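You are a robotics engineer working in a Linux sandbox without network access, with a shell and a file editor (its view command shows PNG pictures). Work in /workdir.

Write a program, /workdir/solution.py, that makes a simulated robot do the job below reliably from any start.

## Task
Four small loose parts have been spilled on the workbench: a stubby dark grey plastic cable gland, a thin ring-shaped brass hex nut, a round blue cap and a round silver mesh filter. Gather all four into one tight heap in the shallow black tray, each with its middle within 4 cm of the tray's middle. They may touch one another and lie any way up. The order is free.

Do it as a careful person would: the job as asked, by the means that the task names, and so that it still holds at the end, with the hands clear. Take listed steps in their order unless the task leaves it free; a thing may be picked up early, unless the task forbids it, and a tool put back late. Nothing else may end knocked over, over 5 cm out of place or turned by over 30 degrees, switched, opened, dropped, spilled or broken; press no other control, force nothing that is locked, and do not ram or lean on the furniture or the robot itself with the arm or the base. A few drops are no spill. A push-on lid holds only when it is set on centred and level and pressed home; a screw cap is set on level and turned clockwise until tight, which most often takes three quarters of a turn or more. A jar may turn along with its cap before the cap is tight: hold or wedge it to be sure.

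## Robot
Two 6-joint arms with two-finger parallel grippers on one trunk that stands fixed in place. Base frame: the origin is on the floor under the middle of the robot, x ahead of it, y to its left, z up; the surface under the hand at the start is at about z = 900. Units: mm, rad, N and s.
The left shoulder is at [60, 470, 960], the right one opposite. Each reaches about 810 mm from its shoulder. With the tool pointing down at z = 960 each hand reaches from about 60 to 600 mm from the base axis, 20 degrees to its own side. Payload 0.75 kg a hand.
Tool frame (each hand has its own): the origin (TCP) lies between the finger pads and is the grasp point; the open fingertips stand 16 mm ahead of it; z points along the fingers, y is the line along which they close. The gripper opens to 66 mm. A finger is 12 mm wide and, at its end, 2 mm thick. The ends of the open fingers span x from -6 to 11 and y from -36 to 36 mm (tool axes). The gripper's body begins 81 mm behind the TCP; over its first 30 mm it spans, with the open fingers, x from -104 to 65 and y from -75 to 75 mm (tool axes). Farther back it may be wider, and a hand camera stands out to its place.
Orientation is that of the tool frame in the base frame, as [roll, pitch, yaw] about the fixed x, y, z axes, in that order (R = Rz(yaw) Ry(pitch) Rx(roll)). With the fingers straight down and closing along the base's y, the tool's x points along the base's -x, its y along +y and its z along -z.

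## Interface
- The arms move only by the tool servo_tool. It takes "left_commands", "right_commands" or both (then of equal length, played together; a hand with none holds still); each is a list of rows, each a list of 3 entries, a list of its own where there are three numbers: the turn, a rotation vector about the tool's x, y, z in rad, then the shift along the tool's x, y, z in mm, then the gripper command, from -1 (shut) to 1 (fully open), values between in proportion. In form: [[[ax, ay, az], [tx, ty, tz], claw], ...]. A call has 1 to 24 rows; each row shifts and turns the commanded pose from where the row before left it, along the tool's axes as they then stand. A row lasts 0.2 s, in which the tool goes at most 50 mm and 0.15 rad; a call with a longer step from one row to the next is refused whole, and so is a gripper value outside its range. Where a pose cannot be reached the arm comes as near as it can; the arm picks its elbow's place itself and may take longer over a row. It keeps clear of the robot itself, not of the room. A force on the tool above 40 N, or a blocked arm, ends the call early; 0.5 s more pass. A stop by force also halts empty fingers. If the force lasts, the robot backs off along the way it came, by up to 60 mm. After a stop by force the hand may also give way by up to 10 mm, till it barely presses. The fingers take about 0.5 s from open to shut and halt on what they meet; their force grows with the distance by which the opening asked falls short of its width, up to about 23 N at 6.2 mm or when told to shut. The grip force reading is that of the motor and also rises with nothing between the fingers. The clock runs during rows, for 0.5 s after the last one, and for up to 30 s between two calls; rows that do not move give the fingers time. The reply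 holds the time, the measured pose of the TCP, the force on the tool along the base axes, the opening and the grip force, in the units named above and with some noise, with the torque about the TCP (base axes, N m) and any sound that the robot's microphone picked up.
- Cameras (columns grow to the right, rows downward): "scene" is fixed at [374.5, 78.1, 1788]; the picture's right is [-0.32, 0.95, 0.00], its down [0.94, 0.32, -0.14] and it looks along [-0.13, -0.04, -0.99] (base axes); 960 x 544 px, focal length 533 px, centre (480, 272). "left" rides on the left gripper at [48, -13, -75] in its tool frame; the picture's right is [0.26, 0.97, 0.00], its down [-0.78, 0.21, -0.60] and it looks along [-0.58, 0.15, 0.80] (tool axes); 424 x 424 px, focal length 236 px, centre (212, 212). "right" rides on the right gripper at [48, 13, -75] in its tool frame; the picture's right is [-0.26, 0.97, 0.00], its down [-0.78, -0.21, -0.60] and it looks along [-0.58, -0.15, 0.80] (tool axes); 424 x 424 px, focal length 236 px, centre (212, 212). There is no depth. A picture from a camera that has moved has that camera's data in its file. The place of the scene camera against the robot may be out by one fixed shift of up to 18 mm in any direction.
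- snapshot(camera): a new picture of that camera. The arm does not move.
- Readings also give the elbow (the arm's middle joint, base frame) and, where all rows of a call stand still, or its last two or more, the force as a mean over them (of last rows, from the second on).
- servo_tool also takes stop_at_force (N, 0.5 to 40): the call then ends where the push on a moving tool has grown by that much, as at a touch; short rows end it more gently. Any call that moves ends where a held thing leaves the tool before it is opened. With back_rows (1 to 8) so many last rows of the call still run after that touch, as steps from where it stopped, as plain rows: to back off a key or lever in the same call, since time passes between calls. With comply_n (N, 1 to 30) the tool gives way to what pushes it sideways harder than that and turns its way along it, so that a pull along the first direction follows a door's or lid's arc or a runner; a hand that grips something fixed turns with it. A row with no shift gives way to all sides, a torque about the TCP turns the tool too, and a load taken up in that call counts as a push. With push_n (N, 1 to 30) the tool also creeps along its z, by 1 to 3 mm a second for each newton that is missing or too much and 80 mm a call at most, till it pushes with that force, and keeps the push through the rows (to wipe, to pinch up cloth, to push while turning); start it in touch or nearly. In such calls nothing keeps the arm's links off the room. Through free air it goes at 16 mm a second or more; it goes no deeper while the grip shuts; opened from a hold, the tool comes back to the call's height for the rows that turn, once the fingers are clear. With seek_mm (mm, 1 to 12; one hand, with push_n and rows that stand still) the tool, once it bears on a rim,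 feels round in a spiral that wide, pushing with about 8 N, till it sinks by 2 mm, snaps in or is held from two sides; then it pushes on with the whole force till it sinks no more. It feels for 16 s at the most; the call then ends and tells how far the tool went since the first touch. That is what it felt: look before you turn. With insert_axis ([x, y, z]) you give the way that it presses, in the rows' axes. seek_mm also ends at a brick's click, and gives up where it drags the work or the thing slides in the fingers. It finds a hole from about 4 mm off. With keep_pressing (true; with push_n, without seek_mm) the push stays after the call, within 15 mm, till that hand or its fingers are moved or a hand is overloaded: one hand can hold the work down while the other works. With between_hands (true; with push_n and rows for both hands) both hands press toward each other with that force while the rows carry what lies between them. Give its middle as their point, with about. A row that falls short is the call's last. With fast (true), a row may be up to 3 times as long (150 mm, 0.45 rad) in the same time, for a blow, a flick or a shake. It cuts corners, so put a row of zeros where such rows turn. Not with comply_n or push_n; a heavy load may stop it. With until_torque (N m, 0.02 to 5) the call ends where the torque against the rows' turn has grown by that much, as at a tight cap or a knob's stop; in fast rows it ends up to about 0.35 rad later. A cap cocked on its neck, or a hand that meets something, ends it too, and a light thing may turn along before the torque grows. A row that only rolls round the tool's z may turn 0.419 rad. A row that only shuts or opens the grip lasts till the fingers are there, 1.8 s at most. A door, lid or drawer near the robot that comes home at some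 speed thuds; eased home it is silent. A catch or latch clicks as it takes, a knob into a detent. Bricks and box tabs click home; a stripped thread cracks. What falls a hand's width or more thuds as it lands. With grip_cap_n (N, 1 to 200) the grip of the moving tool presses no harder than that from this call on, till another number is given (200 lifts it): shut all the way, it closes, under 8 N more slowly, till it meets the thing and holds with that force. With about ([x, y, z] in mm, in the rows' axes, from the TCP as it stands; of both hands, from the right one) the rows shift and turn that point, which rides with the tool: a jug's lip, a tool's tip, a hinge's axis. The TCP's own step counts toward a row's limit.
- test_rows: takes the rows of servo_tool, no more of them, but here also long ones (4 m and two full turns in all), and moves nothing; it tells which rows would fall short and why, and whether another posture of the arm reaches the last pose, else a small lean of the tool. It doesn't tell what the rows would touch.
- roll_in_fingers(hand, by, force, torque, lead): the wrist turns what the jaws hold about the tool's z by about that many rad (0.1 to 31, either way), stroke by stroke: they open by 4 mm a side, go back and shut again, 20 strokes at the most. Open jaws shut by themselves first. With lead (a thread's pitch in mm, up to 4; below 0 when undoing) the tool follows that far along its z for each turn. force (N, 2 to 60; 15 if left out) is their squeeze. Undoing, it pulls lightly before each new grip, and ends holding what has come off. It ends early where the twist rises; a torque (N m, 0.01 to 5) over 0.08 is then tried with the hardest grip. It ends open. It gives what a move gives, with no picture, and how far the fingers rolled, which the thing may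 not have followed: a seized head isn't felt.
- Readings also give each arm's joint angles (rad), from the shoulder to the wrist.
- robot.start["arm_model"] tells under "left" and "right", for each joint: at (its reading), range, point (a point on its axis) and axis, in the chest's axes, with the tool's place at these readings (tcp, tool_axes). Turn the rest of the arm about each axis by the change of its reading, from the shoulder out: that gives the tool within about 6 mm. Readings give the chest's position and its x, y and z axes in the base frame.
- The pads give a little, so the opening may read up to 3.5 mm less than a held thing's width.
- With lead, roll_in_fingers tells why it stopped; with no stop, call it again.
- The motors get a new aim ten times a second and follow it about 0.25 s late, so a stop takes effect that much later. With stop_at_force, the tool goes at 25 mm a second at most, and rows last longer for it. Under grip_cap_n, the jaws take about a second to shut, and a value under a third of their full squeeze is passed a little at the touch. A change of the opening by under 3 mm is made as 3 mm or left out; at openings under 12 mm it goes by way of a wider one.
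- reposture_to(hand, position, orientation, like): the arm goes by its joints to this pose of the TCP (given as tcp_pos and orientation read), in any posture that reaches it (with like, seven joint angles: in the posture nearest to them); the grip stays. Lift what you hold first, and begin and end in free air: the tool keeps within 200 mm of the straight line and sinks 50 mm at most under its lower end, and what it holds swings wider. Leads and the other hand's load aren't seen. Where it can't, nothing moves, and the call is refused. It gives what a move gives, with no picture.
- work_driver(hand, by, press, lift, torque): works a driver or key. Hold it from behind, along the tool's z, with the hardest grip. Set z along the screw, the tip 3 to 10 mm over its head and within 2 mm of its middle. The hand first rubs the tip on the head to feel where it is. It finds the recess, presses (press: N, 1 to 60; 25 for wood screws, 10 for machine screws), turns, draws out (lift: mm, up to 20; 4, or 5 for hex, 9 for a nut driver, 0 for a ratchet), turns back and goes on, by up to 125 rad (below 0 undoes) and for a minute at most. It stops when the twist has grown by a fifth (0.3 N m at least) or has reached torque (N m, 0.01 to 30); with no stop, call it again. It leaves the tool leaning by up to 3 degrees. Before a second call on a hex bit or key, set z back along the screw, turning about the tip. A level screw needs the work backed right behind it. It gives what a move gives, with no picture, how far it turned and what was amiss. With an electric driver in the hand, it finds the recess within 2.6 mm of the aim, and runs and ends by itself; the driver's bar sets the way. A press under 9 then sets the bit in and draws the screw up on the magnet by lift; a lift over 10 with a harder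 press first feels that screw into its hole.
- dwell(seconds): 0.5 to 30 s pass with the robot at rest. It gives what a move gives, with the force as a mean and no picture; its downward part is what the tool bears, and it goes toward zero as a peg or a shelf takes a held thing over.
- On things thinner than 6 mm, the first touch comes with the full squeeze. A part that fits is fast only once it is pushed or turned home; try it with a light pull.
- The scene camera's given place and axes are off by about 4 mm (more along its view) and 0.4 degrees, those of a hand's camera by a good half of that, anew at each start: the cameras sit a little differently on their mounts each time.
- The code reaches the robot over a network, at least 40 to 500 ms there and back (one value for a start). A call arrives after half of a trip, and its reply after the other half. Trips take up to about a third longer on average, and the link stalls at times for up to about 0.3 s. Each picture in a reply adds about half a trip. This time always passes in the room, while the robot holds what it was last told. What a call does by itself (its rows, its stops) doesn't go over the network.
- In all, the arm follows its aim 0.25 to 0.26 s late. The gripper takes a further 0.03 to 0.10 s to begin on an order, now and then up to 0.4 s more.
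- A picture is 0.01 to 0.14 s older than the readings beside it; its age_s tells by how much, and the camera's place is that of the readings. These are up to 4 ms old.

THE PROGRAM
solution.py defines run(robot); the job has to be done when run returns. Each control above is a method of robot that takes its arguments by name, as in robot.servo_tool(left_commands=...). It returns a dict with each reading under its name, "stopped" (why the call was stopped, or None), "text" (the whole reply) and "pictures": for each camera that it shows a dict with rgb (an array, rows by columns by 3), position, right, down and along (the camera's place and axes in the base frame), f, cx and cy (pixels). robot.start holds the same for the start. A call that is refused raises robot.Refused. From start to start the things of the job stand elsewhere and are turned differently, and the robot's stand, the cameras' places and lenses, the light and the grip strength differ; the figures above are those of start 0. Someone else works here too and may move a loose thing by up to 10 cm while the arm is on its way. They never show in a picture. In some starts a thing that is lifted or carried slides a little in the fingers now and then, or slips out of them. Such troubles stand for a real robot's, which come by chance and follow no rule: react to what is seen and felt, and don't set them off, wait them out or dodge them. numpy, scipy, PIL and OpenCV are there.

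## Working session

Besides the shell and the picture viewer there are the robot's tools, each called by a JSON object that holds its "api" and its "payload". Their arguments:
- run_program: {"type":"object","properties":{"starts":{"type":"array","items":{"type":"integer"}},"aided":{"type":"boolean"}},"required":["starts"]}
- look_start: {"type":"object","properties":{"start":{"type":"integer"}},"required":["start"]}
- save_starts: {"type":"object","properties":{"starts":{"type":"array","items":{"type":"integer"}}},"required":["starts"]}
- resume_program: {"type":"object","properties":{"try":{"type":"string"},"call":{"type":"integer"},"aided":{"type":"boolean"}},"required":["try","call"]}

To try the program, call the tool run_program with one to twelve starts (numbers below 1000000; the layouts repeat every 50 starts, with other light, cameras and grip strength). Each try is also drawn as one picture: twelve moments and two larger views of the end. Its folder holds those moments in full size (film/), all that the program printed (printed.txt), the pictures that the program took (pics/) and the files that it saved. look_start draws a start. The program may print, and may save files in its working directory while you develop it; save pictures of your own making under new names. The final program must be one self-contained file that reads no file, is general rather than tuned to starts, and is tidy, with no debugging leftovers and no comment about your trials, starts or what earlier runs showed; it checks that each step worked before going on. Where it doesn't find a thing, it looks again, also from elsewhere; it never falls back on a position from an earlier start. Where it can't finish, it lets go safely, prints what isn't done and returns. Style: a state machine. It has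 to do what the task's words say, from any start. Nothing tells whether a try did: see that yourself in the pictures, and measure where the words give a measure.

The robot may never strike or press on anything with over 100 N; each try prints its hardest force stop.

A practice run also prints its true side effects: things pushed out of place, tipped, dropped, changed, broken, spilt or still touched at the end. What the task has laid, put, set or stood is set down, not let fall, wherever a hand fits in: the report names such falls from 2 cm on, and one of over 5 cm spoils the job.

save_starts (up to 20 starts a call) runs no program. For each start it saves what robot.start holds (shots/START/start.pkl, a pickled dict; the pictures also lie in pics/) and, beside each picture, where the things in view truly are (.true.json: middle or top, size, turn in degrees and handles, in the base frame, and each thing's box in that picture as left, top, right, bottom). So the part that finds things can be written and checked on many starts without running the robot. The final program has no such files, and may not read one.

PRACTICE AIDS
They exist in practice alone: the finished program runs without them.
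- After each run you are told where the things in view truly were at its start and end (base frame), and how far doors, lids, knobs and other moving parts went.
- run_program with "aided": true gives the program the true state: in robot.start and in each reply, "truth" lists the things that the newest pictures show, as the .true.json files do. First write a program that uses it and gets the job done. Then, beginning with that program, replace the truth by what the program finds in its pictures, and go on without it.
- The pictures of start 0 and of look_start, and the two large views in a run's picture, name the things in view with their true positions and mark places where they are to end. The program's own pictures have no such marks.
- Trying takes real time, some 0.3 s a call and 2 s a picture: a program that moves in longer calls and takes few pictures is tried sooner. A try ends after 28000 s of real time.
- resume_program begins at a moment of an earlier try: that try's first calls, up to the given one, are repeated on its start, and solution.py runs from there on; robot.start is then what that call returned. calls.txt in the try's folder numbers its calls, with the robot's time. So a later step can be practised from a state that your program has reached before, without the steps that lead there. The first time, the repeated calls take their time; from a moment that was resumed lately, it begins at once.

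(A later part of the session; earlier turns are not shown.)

View /tmp/a.png

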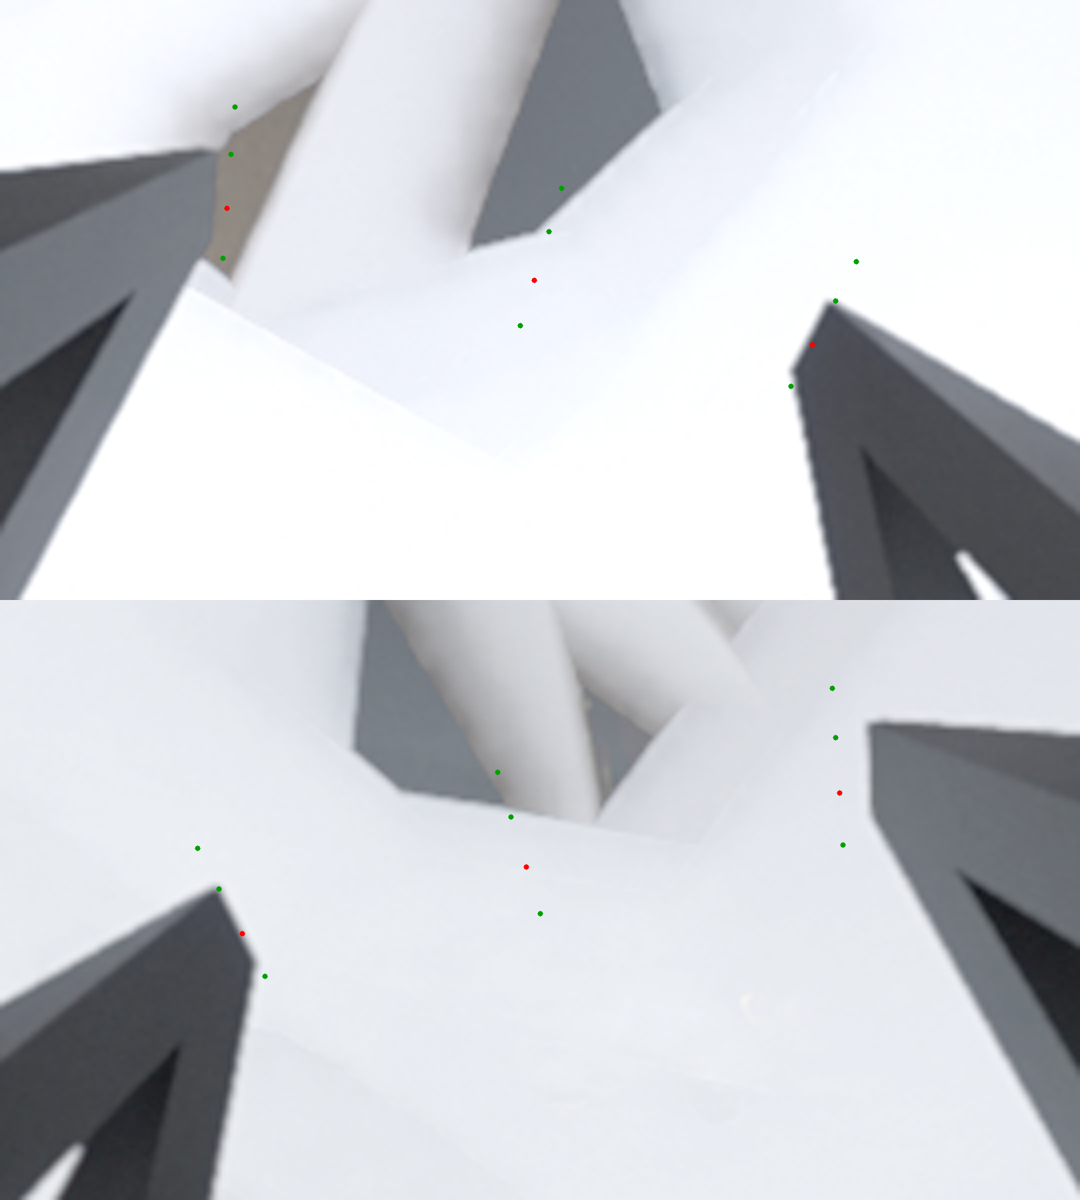

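```bash
cd /workdir; cat > core.py <<'E'
"""Gather four loose parts into one heap in the middle of the black tray.

The scene camera finds the tray and the parts. Each arm measures its own pose error against the
tray's outline, homes in on a part with its hand camera, feels for the bench, grips, carries the
part low and sets it down by touch. Every placing is checked with the scene camera.
Lengths are in mm and angles in rad, in the base frame unless a name says otherwise.
"""
from dataclasses import dataclass

import cv2
import numpy as np
from scipy import ndimage
from scipy.optimize import least_squares
from scipy.spatial.transform import Rotation

# ---------------------------------------------------------------- the things

BENCH_Z = 900.0
WORK_AREA = ((190.0, -540.0), (690.0, 580.0))
TRAY_HALF = np.array([88.0, 70.0])
TRAY_RIM = 12.0
TRAY_FLOOR = 2.0
SLOT_RADIUS = 26.0      # the parts are set on a circle this wide round the tray's middle
HEAP_RADIUS = 35.0      # a part seen within this counts as gathered


@dataclass(frozen=True)
class Kind:
    name: str
    colour: str
    radius: float
    width: float        # between the jaws
    height: float
    rings: tuple        # outline, as (radius, height, corners)

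    @property
    def hexagonal(self):
        return self.rings[0][2] == 6


NUT = Kind("brass nut", "brass", 18.0, 31.0, 6.0, ((17.7, 0, 6), (17.7, 6, 6)))
CAP = Kind("blue cap", "blue", 15.5, 30.5, 11.0, ((15.2, 0, 24), (15.2, 11, 24)))
FILTER = Kind("mesh filter", "dark", 12.0, 24.0, 11.0, ((12.0, 0, 24), (12.0, 3, 24)))
GLAND = Kind("cable gland", "dark", 11.0, 19.0, 20.0, ((11.0, 0, 6), (11.0, 10, 6), (7.0, 20, 24)))
KINDS = (NUT, CAP, FILTER, GLAND)

# ---------------------------------------------------------------- the robot

JOINTS = [0, 1, 3, 4, 5, 6]
FULL_OPENING = 66.0
WRIST_TO_TCP = 200.0
MAX_STRETCH = 584.0     # shoulder to wrist, with the elbow still well bent
MAX_LEAN = np.radians(32)
GRIP_POINT = np.array([4.0, 0.0, 12.0])     # tool frame; goes on the part's axis
GRIP_FORCE = 14.0
CARRY_HEIGHT = 30.0
TRAVEL_Z = 1090.0
UP = np.array([0.0, 0.0, 1.0])


def turn(vector):
    return Rotation.from_rotvec(vector).as_matrix()


def turn_of(matrix):
    return Rotation.from_matrix(matrix).as_rotvec()


def unit(angle):
    return np.stack([np.cos(angle), np.sin(angle)], axis=-1)


def bearing(vector):
    return np.arctan2(vector[1], vector[0])


def hand_axes(heading, lean):
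    """Fingers down, leant towards the heading, and closing level and square to it."""
    return turn(UP * heading) @ turn([0.0, -lean, 0.0]) @ np.diag([-1.0, 1.0, -1.0])


def fingertips(opening):
    return np.array([[x, side * opening / 2, 16.0] for x in (-1.0, 9.0) for side in (-1, 1)])


def finger_ends(opening):
    """Tool-frame points round the last 20 mm of both fingers."""
    return np.array([[x, side * (opening / 2 + out), z]
                     for z, xs, thick in ((16, (-1, 4, 9), 2.5), (6, (-5, 3, 11), 5.5), (-4, (-8, 3, 13), 8.5))
                     for x in xs for out in (0.0, thick) for side in (-1, 1)], float)


def tcp_for(xy, z, axes, opening, point=GRIP_POINT):
    """The TCP that puts a tool-frame point over xy and the lowest fingertip at height z."""
    return np.r_[xy - (axes @ point)[:2], z - (fingertips(opening) @ axes[2]).min()]


# ---------------------------------------------------------------- pictures

def camera_pose(picture):
    axes = np.array([picture["right"], picture["down"], picture["along"]], float).T
    return np.array(picture["position"], float), Rotation.from_matrix(axes).as_matrix()


def disc(radius):
    size = 2 * int(round(radius)) + 1
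    return cv2.getStructuringElement(cv2.MORPH_ELLIPSE, (size, size))


def grown(mask, radius):
    return cv2.dilate(mask.astype(np.uint8), disc(radius)) > 0


class View:
    """A picture, balanced so that the bench is white, and the camera's pose."""

    def __init__(self, picture, pose=None):
        rgb = np.asarray(picture["rgb"], np.float32)[..., :3]
        soft = cv2.blur(rgb, (5, 5))
        low = soft.min(axis=2)
        white = np.median(soft[low >= 0.8 * np.percentile(low, 98)], axis=0)
        self.colour = rgb / np.maximum(white, 1.0)
        self.grey = self.colour.mean(axis=2)
        self.hidden = np.zeros(low.shape, bool)
        self.focal = float(picture["f"])
        self.middle = np.array([picture["cx"], picture["cy"]], float) - 0.5
        self.pose = pose or camera_pose(picture)

    def project(self, points, pose=None):
        position, axes = pose or self.pose
        local = (points - position) @ axes
        return local[..., :2] / np.maximum(local[..., 2:], 1.0) * self.focal + self.middle

    def find_edges(self, points, tangents, inside, pose, reach):
        """Near each point of a dark thing's outline, find the true step from dark to light.

        Returns a function of the camera's pose that gives the misses in pixels, and which points count.
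        """
        at = self.project(points, pose)
        along = self.project(points + tangents, pose) - at
        normal = along[:, ::-1] * [1, -1] / (np.linalg.norm(along, axis=1, keepdims=True) + 1e-9)
        normal *= np.sign(((at - self.project(points + inside, pose)) * normal).sum(axis=1, keepdims=True))
        steps = np.arange(-reach - 4, reach + 4.1, 0.5)
        path = at[:, None] + normal[:, None] * steps[None, :, None]
        profile = ndimage.map_coordinates(np.where(self.hidden, np.nan, self.grey),
                                          [path[..., 1], path[..., 0]], order=1, cval=np.nan)
        windows = np.lib.stride_tricks.sliding_window_view(profile, 13, axis=1)
        dark, light = windows[..., :3].mean(axis=2), windows[..., -3:].mean(axis=2)
        rise = np.nan_to_num((windows[..., 9] - windows[..., 3]) * (dark < 0.42) + 0 * windows.sum(axis=2))
        best = np.argmax(rise * np.exp(-0.2 * (steps[6:-6] / reach) ** 2), axis=1)
        row = np.arange(len(points))
        dark, light, window = dark[row, best], light[row, best], windows[row, best]
        found = (rise[row, best] > 0.12) & (light - dark > 0.25)
        share = (light[found, None] - window[found]) / (light - dark)[found, None]
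        offset = steps[best[found]] - 0.25 + 0.5 * np.clip(share, 0, 1).sum(axis=1)
        edge = at[found] + normal[found] * offset[:, None]
        return lambda p, pts=points: ((self.project(pts[found], p) - edge) * normal[found]).sum(axis=1), found


class Plan:
    """What a view shows, laid flat on a level plane. Rows run along x and columns along y."""

    def __init__(self, view, low, high, step, z=BENCH_Z):
        self.view, self.low, self.step, self.z = view, np.array(low, float), step, z
        self.xy = np.stack(np.meshgrid(*[np.arange(a, b, step) for a, b in zip(low, high)], indexing="ij"), -1)
        pixels = view.project(np.dstack([self.xy, np.full(self.xy.shape[:2], z)])).astype(np.float32)
        self.colour = cv2.remap(view.colour, pixels, None, cv2.INTER_LINEAR)
        self.seen = cv2.remap((~view.hidden).astype(np.float32), pixels, None, cv2.INTER_LINEAR) > 0.99
        red, green, blue = np.moveaxis(self.colour, 2, 0)
        self.grey = self.colour.mean(axis=2)
        spread = np.ptp(self.colour, axis=2)
        masks = {
            "white": (self.grey > 0.6) & (spread < 0.14),
            "dark": (self.grey < 0.5) & (spread < 0.11),
            "blue": (blue - red > 0.25) & (blue - green > 0.17),
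            "brass": (red - blue > 0.17) & (green - blue > 0.06) & (red > green),
            "mat": (green - red > 0.08) & (abs(blue - green) < 0.1),
        }
        self.mask = {name: mask & self.seen for name, mask in masks.items()}

    def sample(self, image, xy):
        index = np.moveaxis((xy - self.low) / self.step, -1, 0)
        return ndimage.map_coordinates(image, index, order=1, mode="nearest")

    def polygon(self, points):
        """The mask that a convex body with these corners covers from the camera."""
        flat = (on_plane(points, self.view.pose[0], self.z) - self.low) / self.step
        mask = np.zeros(self.seen.shape, np.uint8)
        cv2.fillConvexPoly(mask, cv2.convexHull(np.round(flat[:, ::-1]).astype(np.int32)), 1)
        return mask > 0


def on_plane(points, eye, z):
    return eye[:2] + (points[..., :2] - eye[:2]) * (eye[2] - z) / (eye[2] - points[..., 2:])


# ---------------------------------------------------------------- the tray

@dataclass
class Tray:
    xy: np.ndarray
    yaw: float

    def outside(self, xy):
        """How far points lie beyond the rim; below zero inside."""
        local = np.abs((xy - self.xy) @ unit(np.array([self.yaw, self.yaw + np.pi / 2])).T) - TRAY_HALF
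        return np.linalg.norm(np.maximum(local, 0), axis=-1) + np.minimum(local.max(axis=-1), 0)

    def corners(self, margin=0.0):
        axes = unit(np.array([self.yaw, self.yaw + np.pi / 2]))
        return np.array([np.r_[self.xy + ((TRAY_HALF + margin) * [a, b]) @ axes, BENCH_Z + z]
                         for a in (-1, 1) for b in (-1, 1) for z in (0, TRAY_RIM)])

    def outline(self, eye):
        """Points, tangents and inward directions of the four edges that bound it as seen from eye."""
        points, tangents, inward = [], [], []
        for side in range(4):
            out = np.r_[unit(self.yaw + side * np.pi / 2), 0.0]
            along = np.cross(UP, out)
            middle = np.r_[self.xy, BENCH_Z] + out * TRAY_HALF[side % 2]
            if (eye - middle) @ out < 0:
                middle[2] += TRAY_RIM
            for t in np.linspace(-1, 1, 20) * (TRAY_HALF[1 - side % 2] - 10):
                points.append(middle + t * along)
                tangents.append(along)
                inward.append(-out)
        return np.array(points), np.array(tangents), np.array(inward)


def spot_tray(view):
    """Roughly where a dark rectangle of the tray's size lies on a lighter ground, or None."""
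    plan = Plan(view, np.array(WORK_AREA[0]) - 60, np.array(WORK_AREA[1]) + 60, 4.0, BENCH_Z + TRAY_RIM / 2)
    dark = (plan.mask["dark"] & (plan.grey < 0.38)).astype(np.float32)
    light = (plan.seen & (plan.grey >= 0.38)).astype(np.float32)
    grid = np.stack(np.mgrid[-36:37, -36:37], -1) * plan.step
    best, best_score = None, 0.55
    for yaw in np.radians(np.arange(0, 180, 4)):
        beyond = Tray(np.zeros(2), yaw).outside(grid)
        inner, band = (beyond < -3).astype(np.float32), ((beyond > 3) & (beyond < 22)).astype(np.float32)
        score = (cv2.filter2D(dark, -1, inner / inner.sum(), borderType=cv2.BORDER_CONSTANT) ** 2
                 * cv2.filter2D(light, -1, band / band.sum(), borderType=cv2.BORDER_CONSTANT))
        peak = np.unravel_index(score.argmax(), score.shape)
        if score[peak] > best_score:
            best, best_score = Tray(plan.xy[peak].copy(), yaw), score[peak]
    return best


def outline_holds(misses, found, tolerance):
    """Whether all four of the tray's edges were found where the fit puts them."""
    good = found.copy()
    good[found] = np.abs(misses) < tolerance
    return good.reshape(4, -1).sum(axis=1).min() >= 4 and good.mean() > 0.5


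def find_tray(view):
    tray = spot_tray(view)
    if tray is None:
        return None
    for reach in (7, 4, 2):
        points, tangents, inward = tray.outline(view.pose[0])
        misses, found = view.find_edges(points, tangents, inward, view.pose, reach)
        middle = np.r_[tray.xy, BENCH_Z]

        def cost(v):
            moved = (points - middle) @ turn(UP * v[2] / 100).T - inward * v[3] + middle + np.r_[v[:2], 0]
            return np.r_[misses(view.pose, moved), v * 0.05]
        fit = least_squares(cost, np.zeros(4), loss="cauchy", f_scale=reach / 4)
        tray = Tray(tray.xy + fit.x[:2], tray.yaw + fit.x[2] / 100)
    return tray if outline_holds(fit.fun[:-4], found, 1.5) else None


# ---------------------------------------------------------------- the parts

@dataclass
class Part:
    kind: Kind
    xy: np.ndarray
    z: float            # of what it lies on
    corner: float       # bearing of a corner, if it has six
    doubt: float        # about 1 for a clear sighting
    blob: np.ndarray    # the plan's points that it covers


def body_points(kind, corner):
    return np.vstack([np.c_[radius * unit(corner + np.arange(n) * 2 * np.pi / n), np.full(n, z)]
                      for radius, z, n in kind.rings])


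def fit_outline(kind, blob, eye, z):
    """Place the kind's body so that its outline matches the blob's: xy, corner bearing and misfit."""
    directions = unit(np.arange(36) * np.pi / 18)
    extent = (blob @ directions.T).max(axis=0)
    design = np.c_[directions, np.ones(36)]
    best = None
    for corner in np.radians(np.arange(0, 60, 4) if kind.hexagonal else [0]):
        body, xy, weight = body_points(kind, corner), blob.mean(axis=0), np.ones(36)
        for _ in range(4):
            gap = extent - (on_plane(body + np.r_[xy, z], eye, z) @ directions.T).max(axis=0)
            step = np.linalg.lstsq(design * weight[:, None], gap * weight, rcond=None)[0]
            rest = gap - design @ step
            xy, weight = xy + step[:2], 1 / np.sqrt(1 + (rest / 1.5) ** 2)
        shape = np.sqrt(np.mean(rest ** 2))
        if best is None or shape < best[0]:
            best = shape, xy, corner, step[2]
    shape, xy, corner, swell = best
    return xy, corner, shape + 0.7 * abs(swell)


def blobs(plan, mask, core):
    """Part-sized solid patches of a mask, split where they meet at a neck narrower than twice core."""
    solid = cv2.morphologyEx(mask.astype(np.uint8), cv2.MORPH_CLOSE, disc(1.5 / plan.step))
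    for contour in cv2.findContours(solid, cv2.RETR_LIST, cv2.CHAIN_APPROX_SIMPLE)[0]:
        if cv2.minEnclosingCircle(contour)[1] * plan.step < 26:
            cv2.fillConvexPoly(solid, cv2.convexHull(contour), 1)
    labels, _ = ndimage.label(cv2.erode(solid, disc(core / plan.step)))
    pad = int((core + 14) / plan.step)
    for index, box in enumerate(ndimage.find_objects(labels), 1):
        if max(s.stop - s.start for s in box) * plan.step < 60:
            box = tuple(slice(max(s.start - pad, 0), s.stop + pad) for s in box)
            yield box, grown(labels[box] == index, (core + 3) / plan.step) & (solid[box] > 0)


def find_loose(plan, kind, tray):
    """Everything outside the tray that looks like this kind, likeliest first."""
    mask = plan.mask[kind.colour]
    if tray is not None and kind.colour == "dark":
        mask = mask & ~plan.polygon(tray.corners(2.5))
    sightings = []
    for box, blob in blobs(plan, mask, 0.5 * kind.radius):
        around = grown(blob, 9 / plan.step) & ~grown(blob, 3 / plan.step) & plan.seen[box]
        inner = ~grown(~blob, 3 / plan.step)
        if not around.any() or not inner.any():
            continue
        white, mat = (plan.mask[name][box][around].mean() for name in ("white", "mat"))
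        xy, corner, doubt = fit_outline(kind, plan.xy[box][blob], plan.view.pose[0], plan.z)
        doubt += 2.0 * (1 - white) + 3.0 * max(0.0, 1 - white - mat)
        if kind.colour == "dark":
            shine = np.percentile(plan.grey[box][inner], 85)
            doubt += 20 * max(0.0, 0.5 - shine if kind is FILTER else shine - 0.42)
        else:
            filled = mask[box][~grown(~blob, 7 / plan.step)].mean() if kind is NUT else 1 - mask[box][inner].mean()
            doubt += 6 * max(0.0, filled - 0.25)
        if doubt < 6:
            sightings.append(Part(kind, xy, plan.z, corner, doubt, plan.xy[box][blob]))
    return sorted(sightings, key=lambda part: part.doubt)


# ---------------------------------------------------------------- an arm

class Trouble(Exception):
    """A step did not work; the job goes on from a fresh look."""


class Arm:
    """One arm, moved in corrected base-frame poses.

    Its readings are taken to be off by six joint offsets and a shift, which looks at the tray measure.
    """

    def __init__(self, robot, side):
        self.robot, self.side = robot, side
        start, model = robot.start, robot.start["arm_model"][side]
        chest, chest_axes = np.array(start["chest position"]), np.array(start["chest axes"]).T
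        self.home_q = np.array(model["at"])[JOINTS]
        self.pivots = np.array(model["point"])[JOINTS] @ chest_axes.T + chest
        self.axes = np.array(model["axis"])[JOINTS] @ chest_axes.T
        self.axes /= np.linalg.norm(self.axes, axis=1, keepdims=True)
        self.limits = np.array(model["range"])[JOINTS]
        self.home_tcp = chest_axes @ model["tcp"] + chest
        self.home_axes = Rotation.from_matrix(chest_axes @ np.array(model["tool_axes"]).T).as_matrix()
        self.shoulder = self.pivots[1]
        self.mirror = 1.0 if side == "right" else -1.0
        self.opening = FULL_OPENING
        self.slack = np.zeros(6)    # each joint's side of its friction band, -1 to 1
        self.read(start)
        self.aim = self.q
        position, axes = camera_pose(start["pictures"][side])
        tcp, tool, _ = self.forward(self.q)
        self.stated_mount = tool.T @ (position - tcp)
        self.mount, self.mount_axes = self.stated_mount, tool.T @ axes
        self.mount_weight = np.eye(3) / 2.5 ** 2
        self.forget_calibration()

    # ---- kinematics

    def forward(self, q):
        """TCP, tool axes and Jacobian at these joint angles."""
        rotation, shift, axes, pivots = np.eye(3), np.zeros(3), [], []
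        for axis, pivot, step in zip(self.axes, self.pivots, turn(self.axes * (q - self.home_q)[:, None])):
            axes.append(rotation @ axis)
            pivots.append(rotation @ pivot + shift)
            shift = shift + rotation @ (pivot - step @ pivot)
            rotation = rotation @ step
        tcp = rotation @ self.home_tcp + shift
        return tcp, rotation @ self.home_axes, np.hstack([np.cross(axes, tcp - np.array(pivots)), axes]).T

    def solve(self, tcp, tool, q):
        for _ in range(40):
            at, axes, jacobian = self.forward(q)
            step = np.linalg.lstsq(jacobian, np.r_[tcp - at, turn_of(tool @ axes.T)], rcond=None)[0]
            size = np.abs(step).max()
            q = q + step * min(1.0, 0.25 / (size + 1e-12))
            if size < 1e-5:
                return q
        raise Trouble(f"the {self.side} arm cannot reach {np.round(tcp)}")

    def pose(self):
        tcp, tool, _ = self.forward(self.q + self.error[:6])
        return tcp + self.error[6:], tool

    def tip_z(self):
        tcp, tool = self.pose()
        return tcp[2] + (fingertips(self.width) @ tool[2]).min()

    def stretch(self, tcp, tool):
        return np.linalg.norm(tcp - WRIST_TO_TCP * tool[:, 2] - self.shoulder, axis=-1)

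    def within_reach(self, tcp, tool):
        """The same pose, drawn in towards the shoulder as far as the arm needs."""
        wrist = tcp - WRIST_TO_TCP * tool[:, 2] - self.shoulder
        excess = np.linalg.norm(wrist[:2]) - np.sqrt(MAX_STRETCH ** 2 - wrist[2] ** 2)
        return tcp - np.r_[unit(bearing(wrist)), 0] * max(excess, 0.0)

    def heading_to(self, xy):
        return bearing(xy - self.shoulder[:2])

    def lean_needed(self, xy):
        for lean in np.radians(np.arange(0, 60, 2)):
            tool = hand_axes(self.heading_to(xy), lean)
            if self.stretch(tcp_for(xy, BENCH_Z + CARRY_HEIGHT, tool, 0), tool) <= MAX_STRETCH:
                return lean
        return np.pi

    # ---- moving

    def read(self, reply):
        self.width = reply[self.side + "_gripper_width"]
        tool = Rotation.from_euler("xyz", reply[self.side + "_orientation"]).as_matrix()
        self.q = self.solve(np.array(reply[self.side + "_tcp_pos"]), tool,
                            np.array(reply[self.side + "_joint angles"])[JOINTS])

    def command_for(self, q, slack):
        """The pose to ask for so that friction leaves the joints at q."""
        radius = np.linalg.norm((self.forward(q)[0] - self.shoulder)[:2])
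        forwards = np.array([0.15, 0.45, 0.7, 0.15, 0.1, 0.15])
        backwards = np.array([-0.15, 0.6 - 0.0046 * radius, -0.2, -0.15, -0.4, -0.15])
        lead = np.radians(backwards + (forwards - backwards) * (slack + 1) / 2)
        return self.forward(q + lead)[:2]

    def send(self, rows, **options):
        claw = self.opening / FULL_OPENING * 2 - 1
        for first in range(0, len(rows), 24):
            commands = [[[float(v) for v in row[:3]], [float(v) for v in row[3:]], float(claw)]
                        for row in rows[first:first + 24]]
            reply = self.robot.servo_tool(**{self.side + "_commands": commands}, **options)
            self.read(reply)
            if reply["stopped"]:
                self.aim = self.q
                raise Trouble(reply["stopped"])

    def move(self, *poses, step=30.0, pressing=False):
        """Go straight through the poses, by step mm a row."""
        q, slack, rows = self.aim, self.slack, []
        tcp, tool, _ = self.forward(q + self.error[:6])
        tcp = tcp + self.error[6:]
        commands = [self.command_for(q, slack)]
        for goal, goal_tool in poses:
            swing = turn_of(tool.T @ goal_tool)
            count = int(max(np.linalg.norm(goal - tcp) / step, np.linalg.norm(swing) / 0.1)) + 1
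            for share in np.arange(1, count + 1) / count:
                ahead = self.solve(tcp + share * (goal - tcp) - self.error[6:], tool @ turn(swing * share),
                                   q + self.error[:6]) - self.error[:6]
                if np.any(ahead < self.limits[:, 0]) or np.any(ahead > self.limits[:, 1]):
                    raise Trouble(f"a joint of the {self.side} arm would pass its stop")
                taken_up = np.clip(slack + (ahead - q) / 0.001, -1, 1)
                if np.abs(taken_up - slack)[1:3].max() > 1:
                    commands.append(self.command_for(q, taken_up))
                q, slack = ahead, taken_up
                commands.append(self.command_for(q, slack))
            tcp, tool = goal, goal_tool
        for (a, a_tool), (b, b_tool) in zip(commands, commands[1:]):
            swing = turn_of(a_tool.T @ b_tool)
            count = int(max(np.linalg.norm(b - a) / 48, np.linalg.norm(swing) / 0.14)) + 1
            rows += [np.r_[swing, (a_tool @ turn(swing * k / count)).T @ (b - a)] / count for k in range(count)]
        self.slack = slack
        self.send(rows + [np.zeros(6)])
        self.aim = q if pressing else self.q

    def settle(self, tcp, tool, step=15.0, tolerance=1.5):
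        """Move, then work off what the joints' friction leaves over."""
        for _ in range(3):
            self.move((tcp, tool), step=step)
            miss = self.pose()[0] - tcp
            if np.linalg.norm(miss * [1, 1, 0.4]) < tolerance:
                return
        if np.linalg.norm(miss) > 15:
            raise Trouble(f"the {self.side} arm does not get to its place")

    def set_grip(self, opening, **options):
        self.opening = min(opening, FULL_OPENING)
        self.send([np.zeros(6)] * 2, **options)

    def touch_down(self, tcp, tool):
        """Sink towards a pose that should be in touch until the hand stops following; how far above it that is."""
        height, short_steps = self.pose()[0][2], 0
        for depth in np.arange(-1.0, 24.0, 4.0):
            self.move((tcp - UP * depth, tool), step=4.5, pressing=True)
            before, height = height, self.pose()[0][2]
            short_steps = short_steps + 1 if before - height < 1.8 else 0
            if short_steps >= 2 or (short_steps and height - (tcp[2] - depth) > 5):
                return height - tcp[2]
        raise Trouble("nothing was felt under the hand")

    def rise(self, z):
        """Go straight up till the fingertips are at least this high."""
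        tcp, tool = self.pose()
        if self.tip_z() < z:
            self.move((self.within_reach(tcp + UP * (z - self.tip_z()), tool), tool), step=10.0)

    def travel(self, tcp, tool):
        """Go to a pose by way of free air over everything on the bench."""
        self.rise(BENCH_Z + 40)
        here, here_tool = self.pose()
        z = max(min(TRAVEL_Z, max(here[2], tcp[2]) + 0.3 * np.linalg.norm(tcp - here)), tcp[2])
        self.move((self.within_reach(np.r_[here[:2], max(z, here[2])], here_tool), here_tool),
                  (self.within_reach(np.r_[tcp[:2], z], tool), tool), (tcp, tool))

    def park(self):
        heading = -self.mirror * np.radians(45)
        tcp = np.r_[self.shoulder[:2] + 290 * unit(heading), TRAVEL_Z]
        if np.linalg.norm(self.pose()[0] - tcp) > 60:
            self.rise(BENCH_Z + 40)
            self.opening = FULL_OPENING
            self.travel(tcp, hand_axes(0.0, 0.0))

    # ---- seeing

    def finger_edges(self, opening):
        """For each finger, the tool-frame corners of the outline that the hand camera sees."""
        for side in (-1, 1):
            back = (16.2, 8.0, -12.0) if side == self.mirror else (15.3, 8.3, -12.0)
            corners = np.array([back, (9.0, -0.5, 16.0), (-1.0, -0.5, 16.0), (-12.8, 2.6, -17.0)])
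            yield side, (corners + [0, opening / 2, 0]) * [1, side, 1]

    def fit_mount(self, view):
        """Refine the camera's place on the hand from where it sees the open fingers."""
        points, tangents, inward = [], [], []
        for _, corners in self.finger_edges(FULL_OPENING):
            for a, b, count in zip(corners, corners[1:], (14, 6, 14)):
                for share in np.linspace(0.15, 0.85, count):
                    points.append(a + (b - a) * share)
                    tangents.append((b - a) / 30)
                    inward.append((corners.mean(axis=0) - points[-1]) / 30)
        prior, mount = np.linalg.cholesky(self.mount_weight).T, self.mount
        for reach in (10, 4, 2):
            misses, found = view.find_edges(np.array(points), np.array(tangents), np.array(inward),
                                            (mount, self.mount_axes), reach)
            fit = least_squares(lambda m: np.r_[misses((m, self.mount_axes)), prior @ (m - self.mount)],
                                mount, loss="soft_l1", f_scale=0.5)
            mount = fit.x
        good = found.copy()
        good[found] = np.abs(fit.fun[:-3]) < 1
        if good.reshape(2, -1).sum(axis=1).min() >= 12 and np.linalg.norm(mount - self.stated_mount) < 12:
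            self.mount = mount
            self.mount_weight = 0.5 * self.mount_weight + fit.jac[:-3].T @ fit.jac[:-3] + np.eye(3) * 0.08

    def camera(self, tcp, tool):
        return tcp + tool @ self.mount, tool @ self.mount_axes

    def look(self):
        view = View(self.robot.snapshot(camera=self.side)["pictures"][self.side])
        if self.width > FULL_OPENING - 1:
            self.fit_mount(view)
        hidden = np.zeros(view.hidden.shape, np.uint8)
        for _, corners in self.finger_edges(self.width):
            back, near, far, inner = view.project(corners, (self.mount, self.mount_axes))
            outline = np.array([near + 8 * (back - near), near, far, far + 8 * (inner - far)])
            cv2.fillConvexPoly(hidden, np.round(outline).astype(np.int32), 1)
        view.hidden = grown(hidden, 3)
        view.pose = self.camera(*self.pose())
        return view

    # ---- calibration

    def forget_calibration(self):
        self.error = np.zeros(9)
        self.spread = np.diag(np.r_[np.radians([1.5, 1.2, 1.2, 3.0, 2.0, 3.0]), 12.0, 12.0, 6.0] ** 2)
        self.calibrated = False

    def tray_viewpoints(self, tray):
        """Two reachable poses, unlike each other, whose pictures show the whole tray clear of the fingers."""
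        ray = self.mount_axes @ np.array([0.0, -0.5, 1.0]) / np.sqrt(1.25)
        poses = []
        for lean in np.radians(np.arange(12, 50, 2)):
            if poses and lean < poses[0][2] + np.radians(10):
                continue
            tool = hand_axes(self.heading_to(tray.xy) + np.radians(-12 if poses else 18) * self.mirror, lean)
            tcp = np.r_[tray.xy, BENCH_Z] - tool @ (ray * 275 + self.mount)
            if self.stretch(tcp, tool) < MAX_STRETCH:
                poses.append((tcp, tool, lean))
        return [pose[:2] for pose in poses[:2]]

    def calibrate_on(self, tray):
        """Correct the pose error from one look at the tray; whether the look was good."""
        view = self.look()
        apparent = spot_tray(view)
        if apparent is None or np.linalg.norm(apparent.xy - tray.xy) > 70:
            return False
        tcp, tool = self.pose()
        effect = np.hstack([self.forward(self.q + self.error[:6])[2], np.eye(6, 3)])
        spread = effect @ self.spread @ effect.T + np.diag(np.r_[[0.7] * 3, [0.004] * 3] ** 2)
        prior = np.linalg.cholesky(np.linalg.inv(spread)).T

        def camera(change):
            return self.camera(tcp + change[:3], turn(change[3:]) @ tool)
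        change = np.r_[tray.xy - apparent.xy, np.zeros(4)]
        for reach in (24, 12, 6, 3, 3):
            misses, found = view.find_edges(*tray.outline(camera(change)[0]), camera(change), reach)
            fit = least_squares(lambda c: np.r_[2 * misses(camera(c)), prior @ c], change,
                                loss="soft_l1", f_scale=reach / 3, x_scale=[1, 1, 1, 0.01, 0.01, 0.01])
            change = fit.x
        if not outline_holds(fit.fun[:-6], found, 3.0):
            return False
        gain = self.spread @ effect.T @ np.linalg.inv(spread)
        self.error = self.error + gain @ change
        self.spread = self.spread - gain @ (spread - np.linalg.inv(fit.jac.T @ fit.jac)) @ gain.T
        return True
E
cat > t_scene.py <<'E'
import pickle,json,time,sys
from core import *
N={'brass nut':'brass back nut','blue cap':'thread cap','mesh filter':'mesh filter','cable gland':'cable gland'}
for i in range(30):
    s=pickle.load(open(f'shots/{i}/start.pkl','rb'))
    T={x['name']:x for x in json.load(open(f'shots/{i}/pics/000_scene.true.json'))['things'] if 'centre' in x}
    t0=time.time(); v=View(s['pictures']['scene']); tr=find_tray(v)
    off=tr.xy-T['antistatic tray']['centre'][:2] if tr else np.zeros(2)
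    o='%2d tray %s %s'%(i,off.round(1),tr and round((np.degrees(tr.yaw)-T['antistatic tray']['yaw']+90)%180-90,1))
    pl=Plan(v,*WORK_AREA,1.0)
    for k in KINDS:
        S=find_loose(pl,k,tr)
        o+=' | '+' '.join('%.0f,%.0f:%.1f'%(*(p.xy-off-T[N[k.name]]['centre'][:2]),p.doubt) for p in S[:2])
    print(o,'%.1fs'%(time.time()-t0))
E
python3 t_scene.py
```

```text
 0 tray [-4.3 -2.9] 0.2 | -2,3:0.8 | -3,-0:1.1 | -1,-2:0.4 56,281:2.7 | 2,2:1.4 0.5s
 1 tray [7.  1.2] 0.0 | 0,2:1.2 | -1,-1:0.7 | -0,-3:0.5 105,404:2.1 | -0,3:2.1 137,263:4.7 0.5s
 2 tray [-7.   6.6] 0.3 | -0,2:1.2 | -1,0:0.7 | 0,-1:0.4 -164,270:3.6 | -1,1:0.9 315,382:4.8 0.4s
 3 tray [-2.8 -2.6] -0.2 | -1,4:1.1 | -0,-2:0.9 | 0,-4:0.7 -153,229:4.6 | -3,1:1.3 0.5s
 4 tray [-6.5 -4.6] 0.1 | 0,4:1.2 |  | 1,-8:0.7 -19,536:4.5 | -2,3:2.1 0.4s
 5 tray [ 1.8 -1.2] -0.4 | -1,4:0.7 | -3,-5:0.7 | -2,-4:0.6 42,348:3.4 | 0,3:0.9 0.5s
 6 tray [0. 0.] None | 2,-4:0.6 | 2,-14:1.2 | 3,-14:0.4 -24,365:5.5 | 1,-6:1.9 0.5s
 7 tray [-8.8  1.2] 0.3 | 2,3:1.2 | -2,-5:0.6 | -1,-6:0.8 329,792:5.8 | -2,4:0.9 272,224:4.8 0.5s
 8 tray [ 1.2 -1. ] -0.4 | 1,3:1.2 | -2,-0:0.9 | -1,-3:0.4 100,333:2.2 | 1,2:2.0 0.5s
 9 tray [-3.3  6.5] 0.3 | -1,3:1.1 |  | -1,-4:0.4 110,381:3.9 | -1,3:0.9 0.4s
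10 tray [-1.8  1.9] 0.6 | -1,2:1.1 | 0,-2:0.9 | -1,-4:0.2 142,449:3.1 | 1,2:0.7 0.4s
11 tray [7.3 5.5] 0.4 | -1,1:1.4 | 0,-1:0.6 | 0,-1:0.9 -35,327:2.3 | -2,1:2.7 0.4s
12 tray [-8.6  2.2] 0.0 | 2,5:1.0 | -1,-5:0.8 | 3,-5:0.9 -32,452:3.3 | 0,6:1.3 0.4s
13 tray [-5.5 -3.4] -0.2 | 1,3:1.1 | -1,1:0.7 | -2,-2:0.7 -98,515:3.3 | 0,3:1.3 0.5s
14 tray [  1.1 -11.9] -0.2 | 0,2:1.2 | -1,-3:0.9 | -0,-3:1.2 -52,465:3.4 | -0,3:1.1 384,-66:4.6 0.5s
15 tray [  4.7 -11.7] -0.2 | 1,5:0.9 | -2,-4:2.7 | 82,448:2.6 303,478:4.3 | -2,4:1.5 0.4s
16 tray [-8.1 11.6] 0.4 | 0,5:1.3 | 1,-3:0.7 | 2,-4:0.4 -98,527:4.6 | -2,5:0.9 0.5s
17 tray [2.2 1.9] 0.2 | -2,2:1.1 | 0,-2:0.6 | 2,-2:0.9 74,392:2.0 | -2,1:2.5 0.4s
18 tray [6.  7.7] 0.0 | -0,1:1.1 | -0,-1:1.7 | 0,-1:0.6 -94,507:4.2 | -0,1:1.1 252,179:3.1 0.4s
19 tray [ 9.2 -1. ] 0.1 | 2,4:1.2 |  | 0,-3:0.7 26,275:3.4 | 1,2:1.3 -162,152:5.6 0.4s
20 tray [-2.8  3.5] 0.5 | 0,2:1.5 | -1,-1:0.5 | -0,-2:0.7 -34,464:3.2 | -0,2:1.9 231,261:4.0 0.5s
21 tray [-0.3 -5.8] 0.1 | -1,2:0.8 | -2,-3:0.8 | -2,-2:0.4 36,193:3.2 | -2,1:0.9 0.4s
22 tray [ 3.1 -7.7] -0.4 | 1,3:1.1 | -0,-1:1.2 | -0,-2:1.2 95,145:4.1 | 0,3:1.1 0.5s
23 tray [-7.5 -5.2] 0.0 | -0,-0:1.0 | -1,-1:0.6 | -0,-1:0.5 -31,529:3.5 | -0,0:1.0 0.4s
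24 tray [-7.8 -7.8] -0.1 | 0,0:1.0 | -1,-0:0.5 | 131,554:3.4 | 0,1:1.4 0.4s
25 tray [0. 0.] None | 5,-10:1.0 | 3,-13:0.6 | 2,-13:1.3 -9,279:3.7 | 3,-9:1.2 0.5s
26 tray [0. 0.] None | -3,-6:1.1 | -4,-12:0.9 | -4,-12:0.9 31,367:3.5 | -3,-6:1.5 270,-43:4.5 0.4s
27 tray [-6.5  1.9] -0.2 | 2,2:1.2 | 0,-2:0.8 | -1,-3:0.5 13,520:3.4 | 0,3:1.0 0.4s
28 tray [ -7.5 -10.4] 0.0 | 0,3:1.1 | -1,-2:0.5 | -0,-2:1.0 -128,317:3.0 | -2,1:2.3 0.4s
29 tray [-6.2  0.2] 0.0 | 2,4:1.1 | -3,-1:0.6 | -2,1:0.7 47,53:3.3 | -1,1:1.4 0.4s
```

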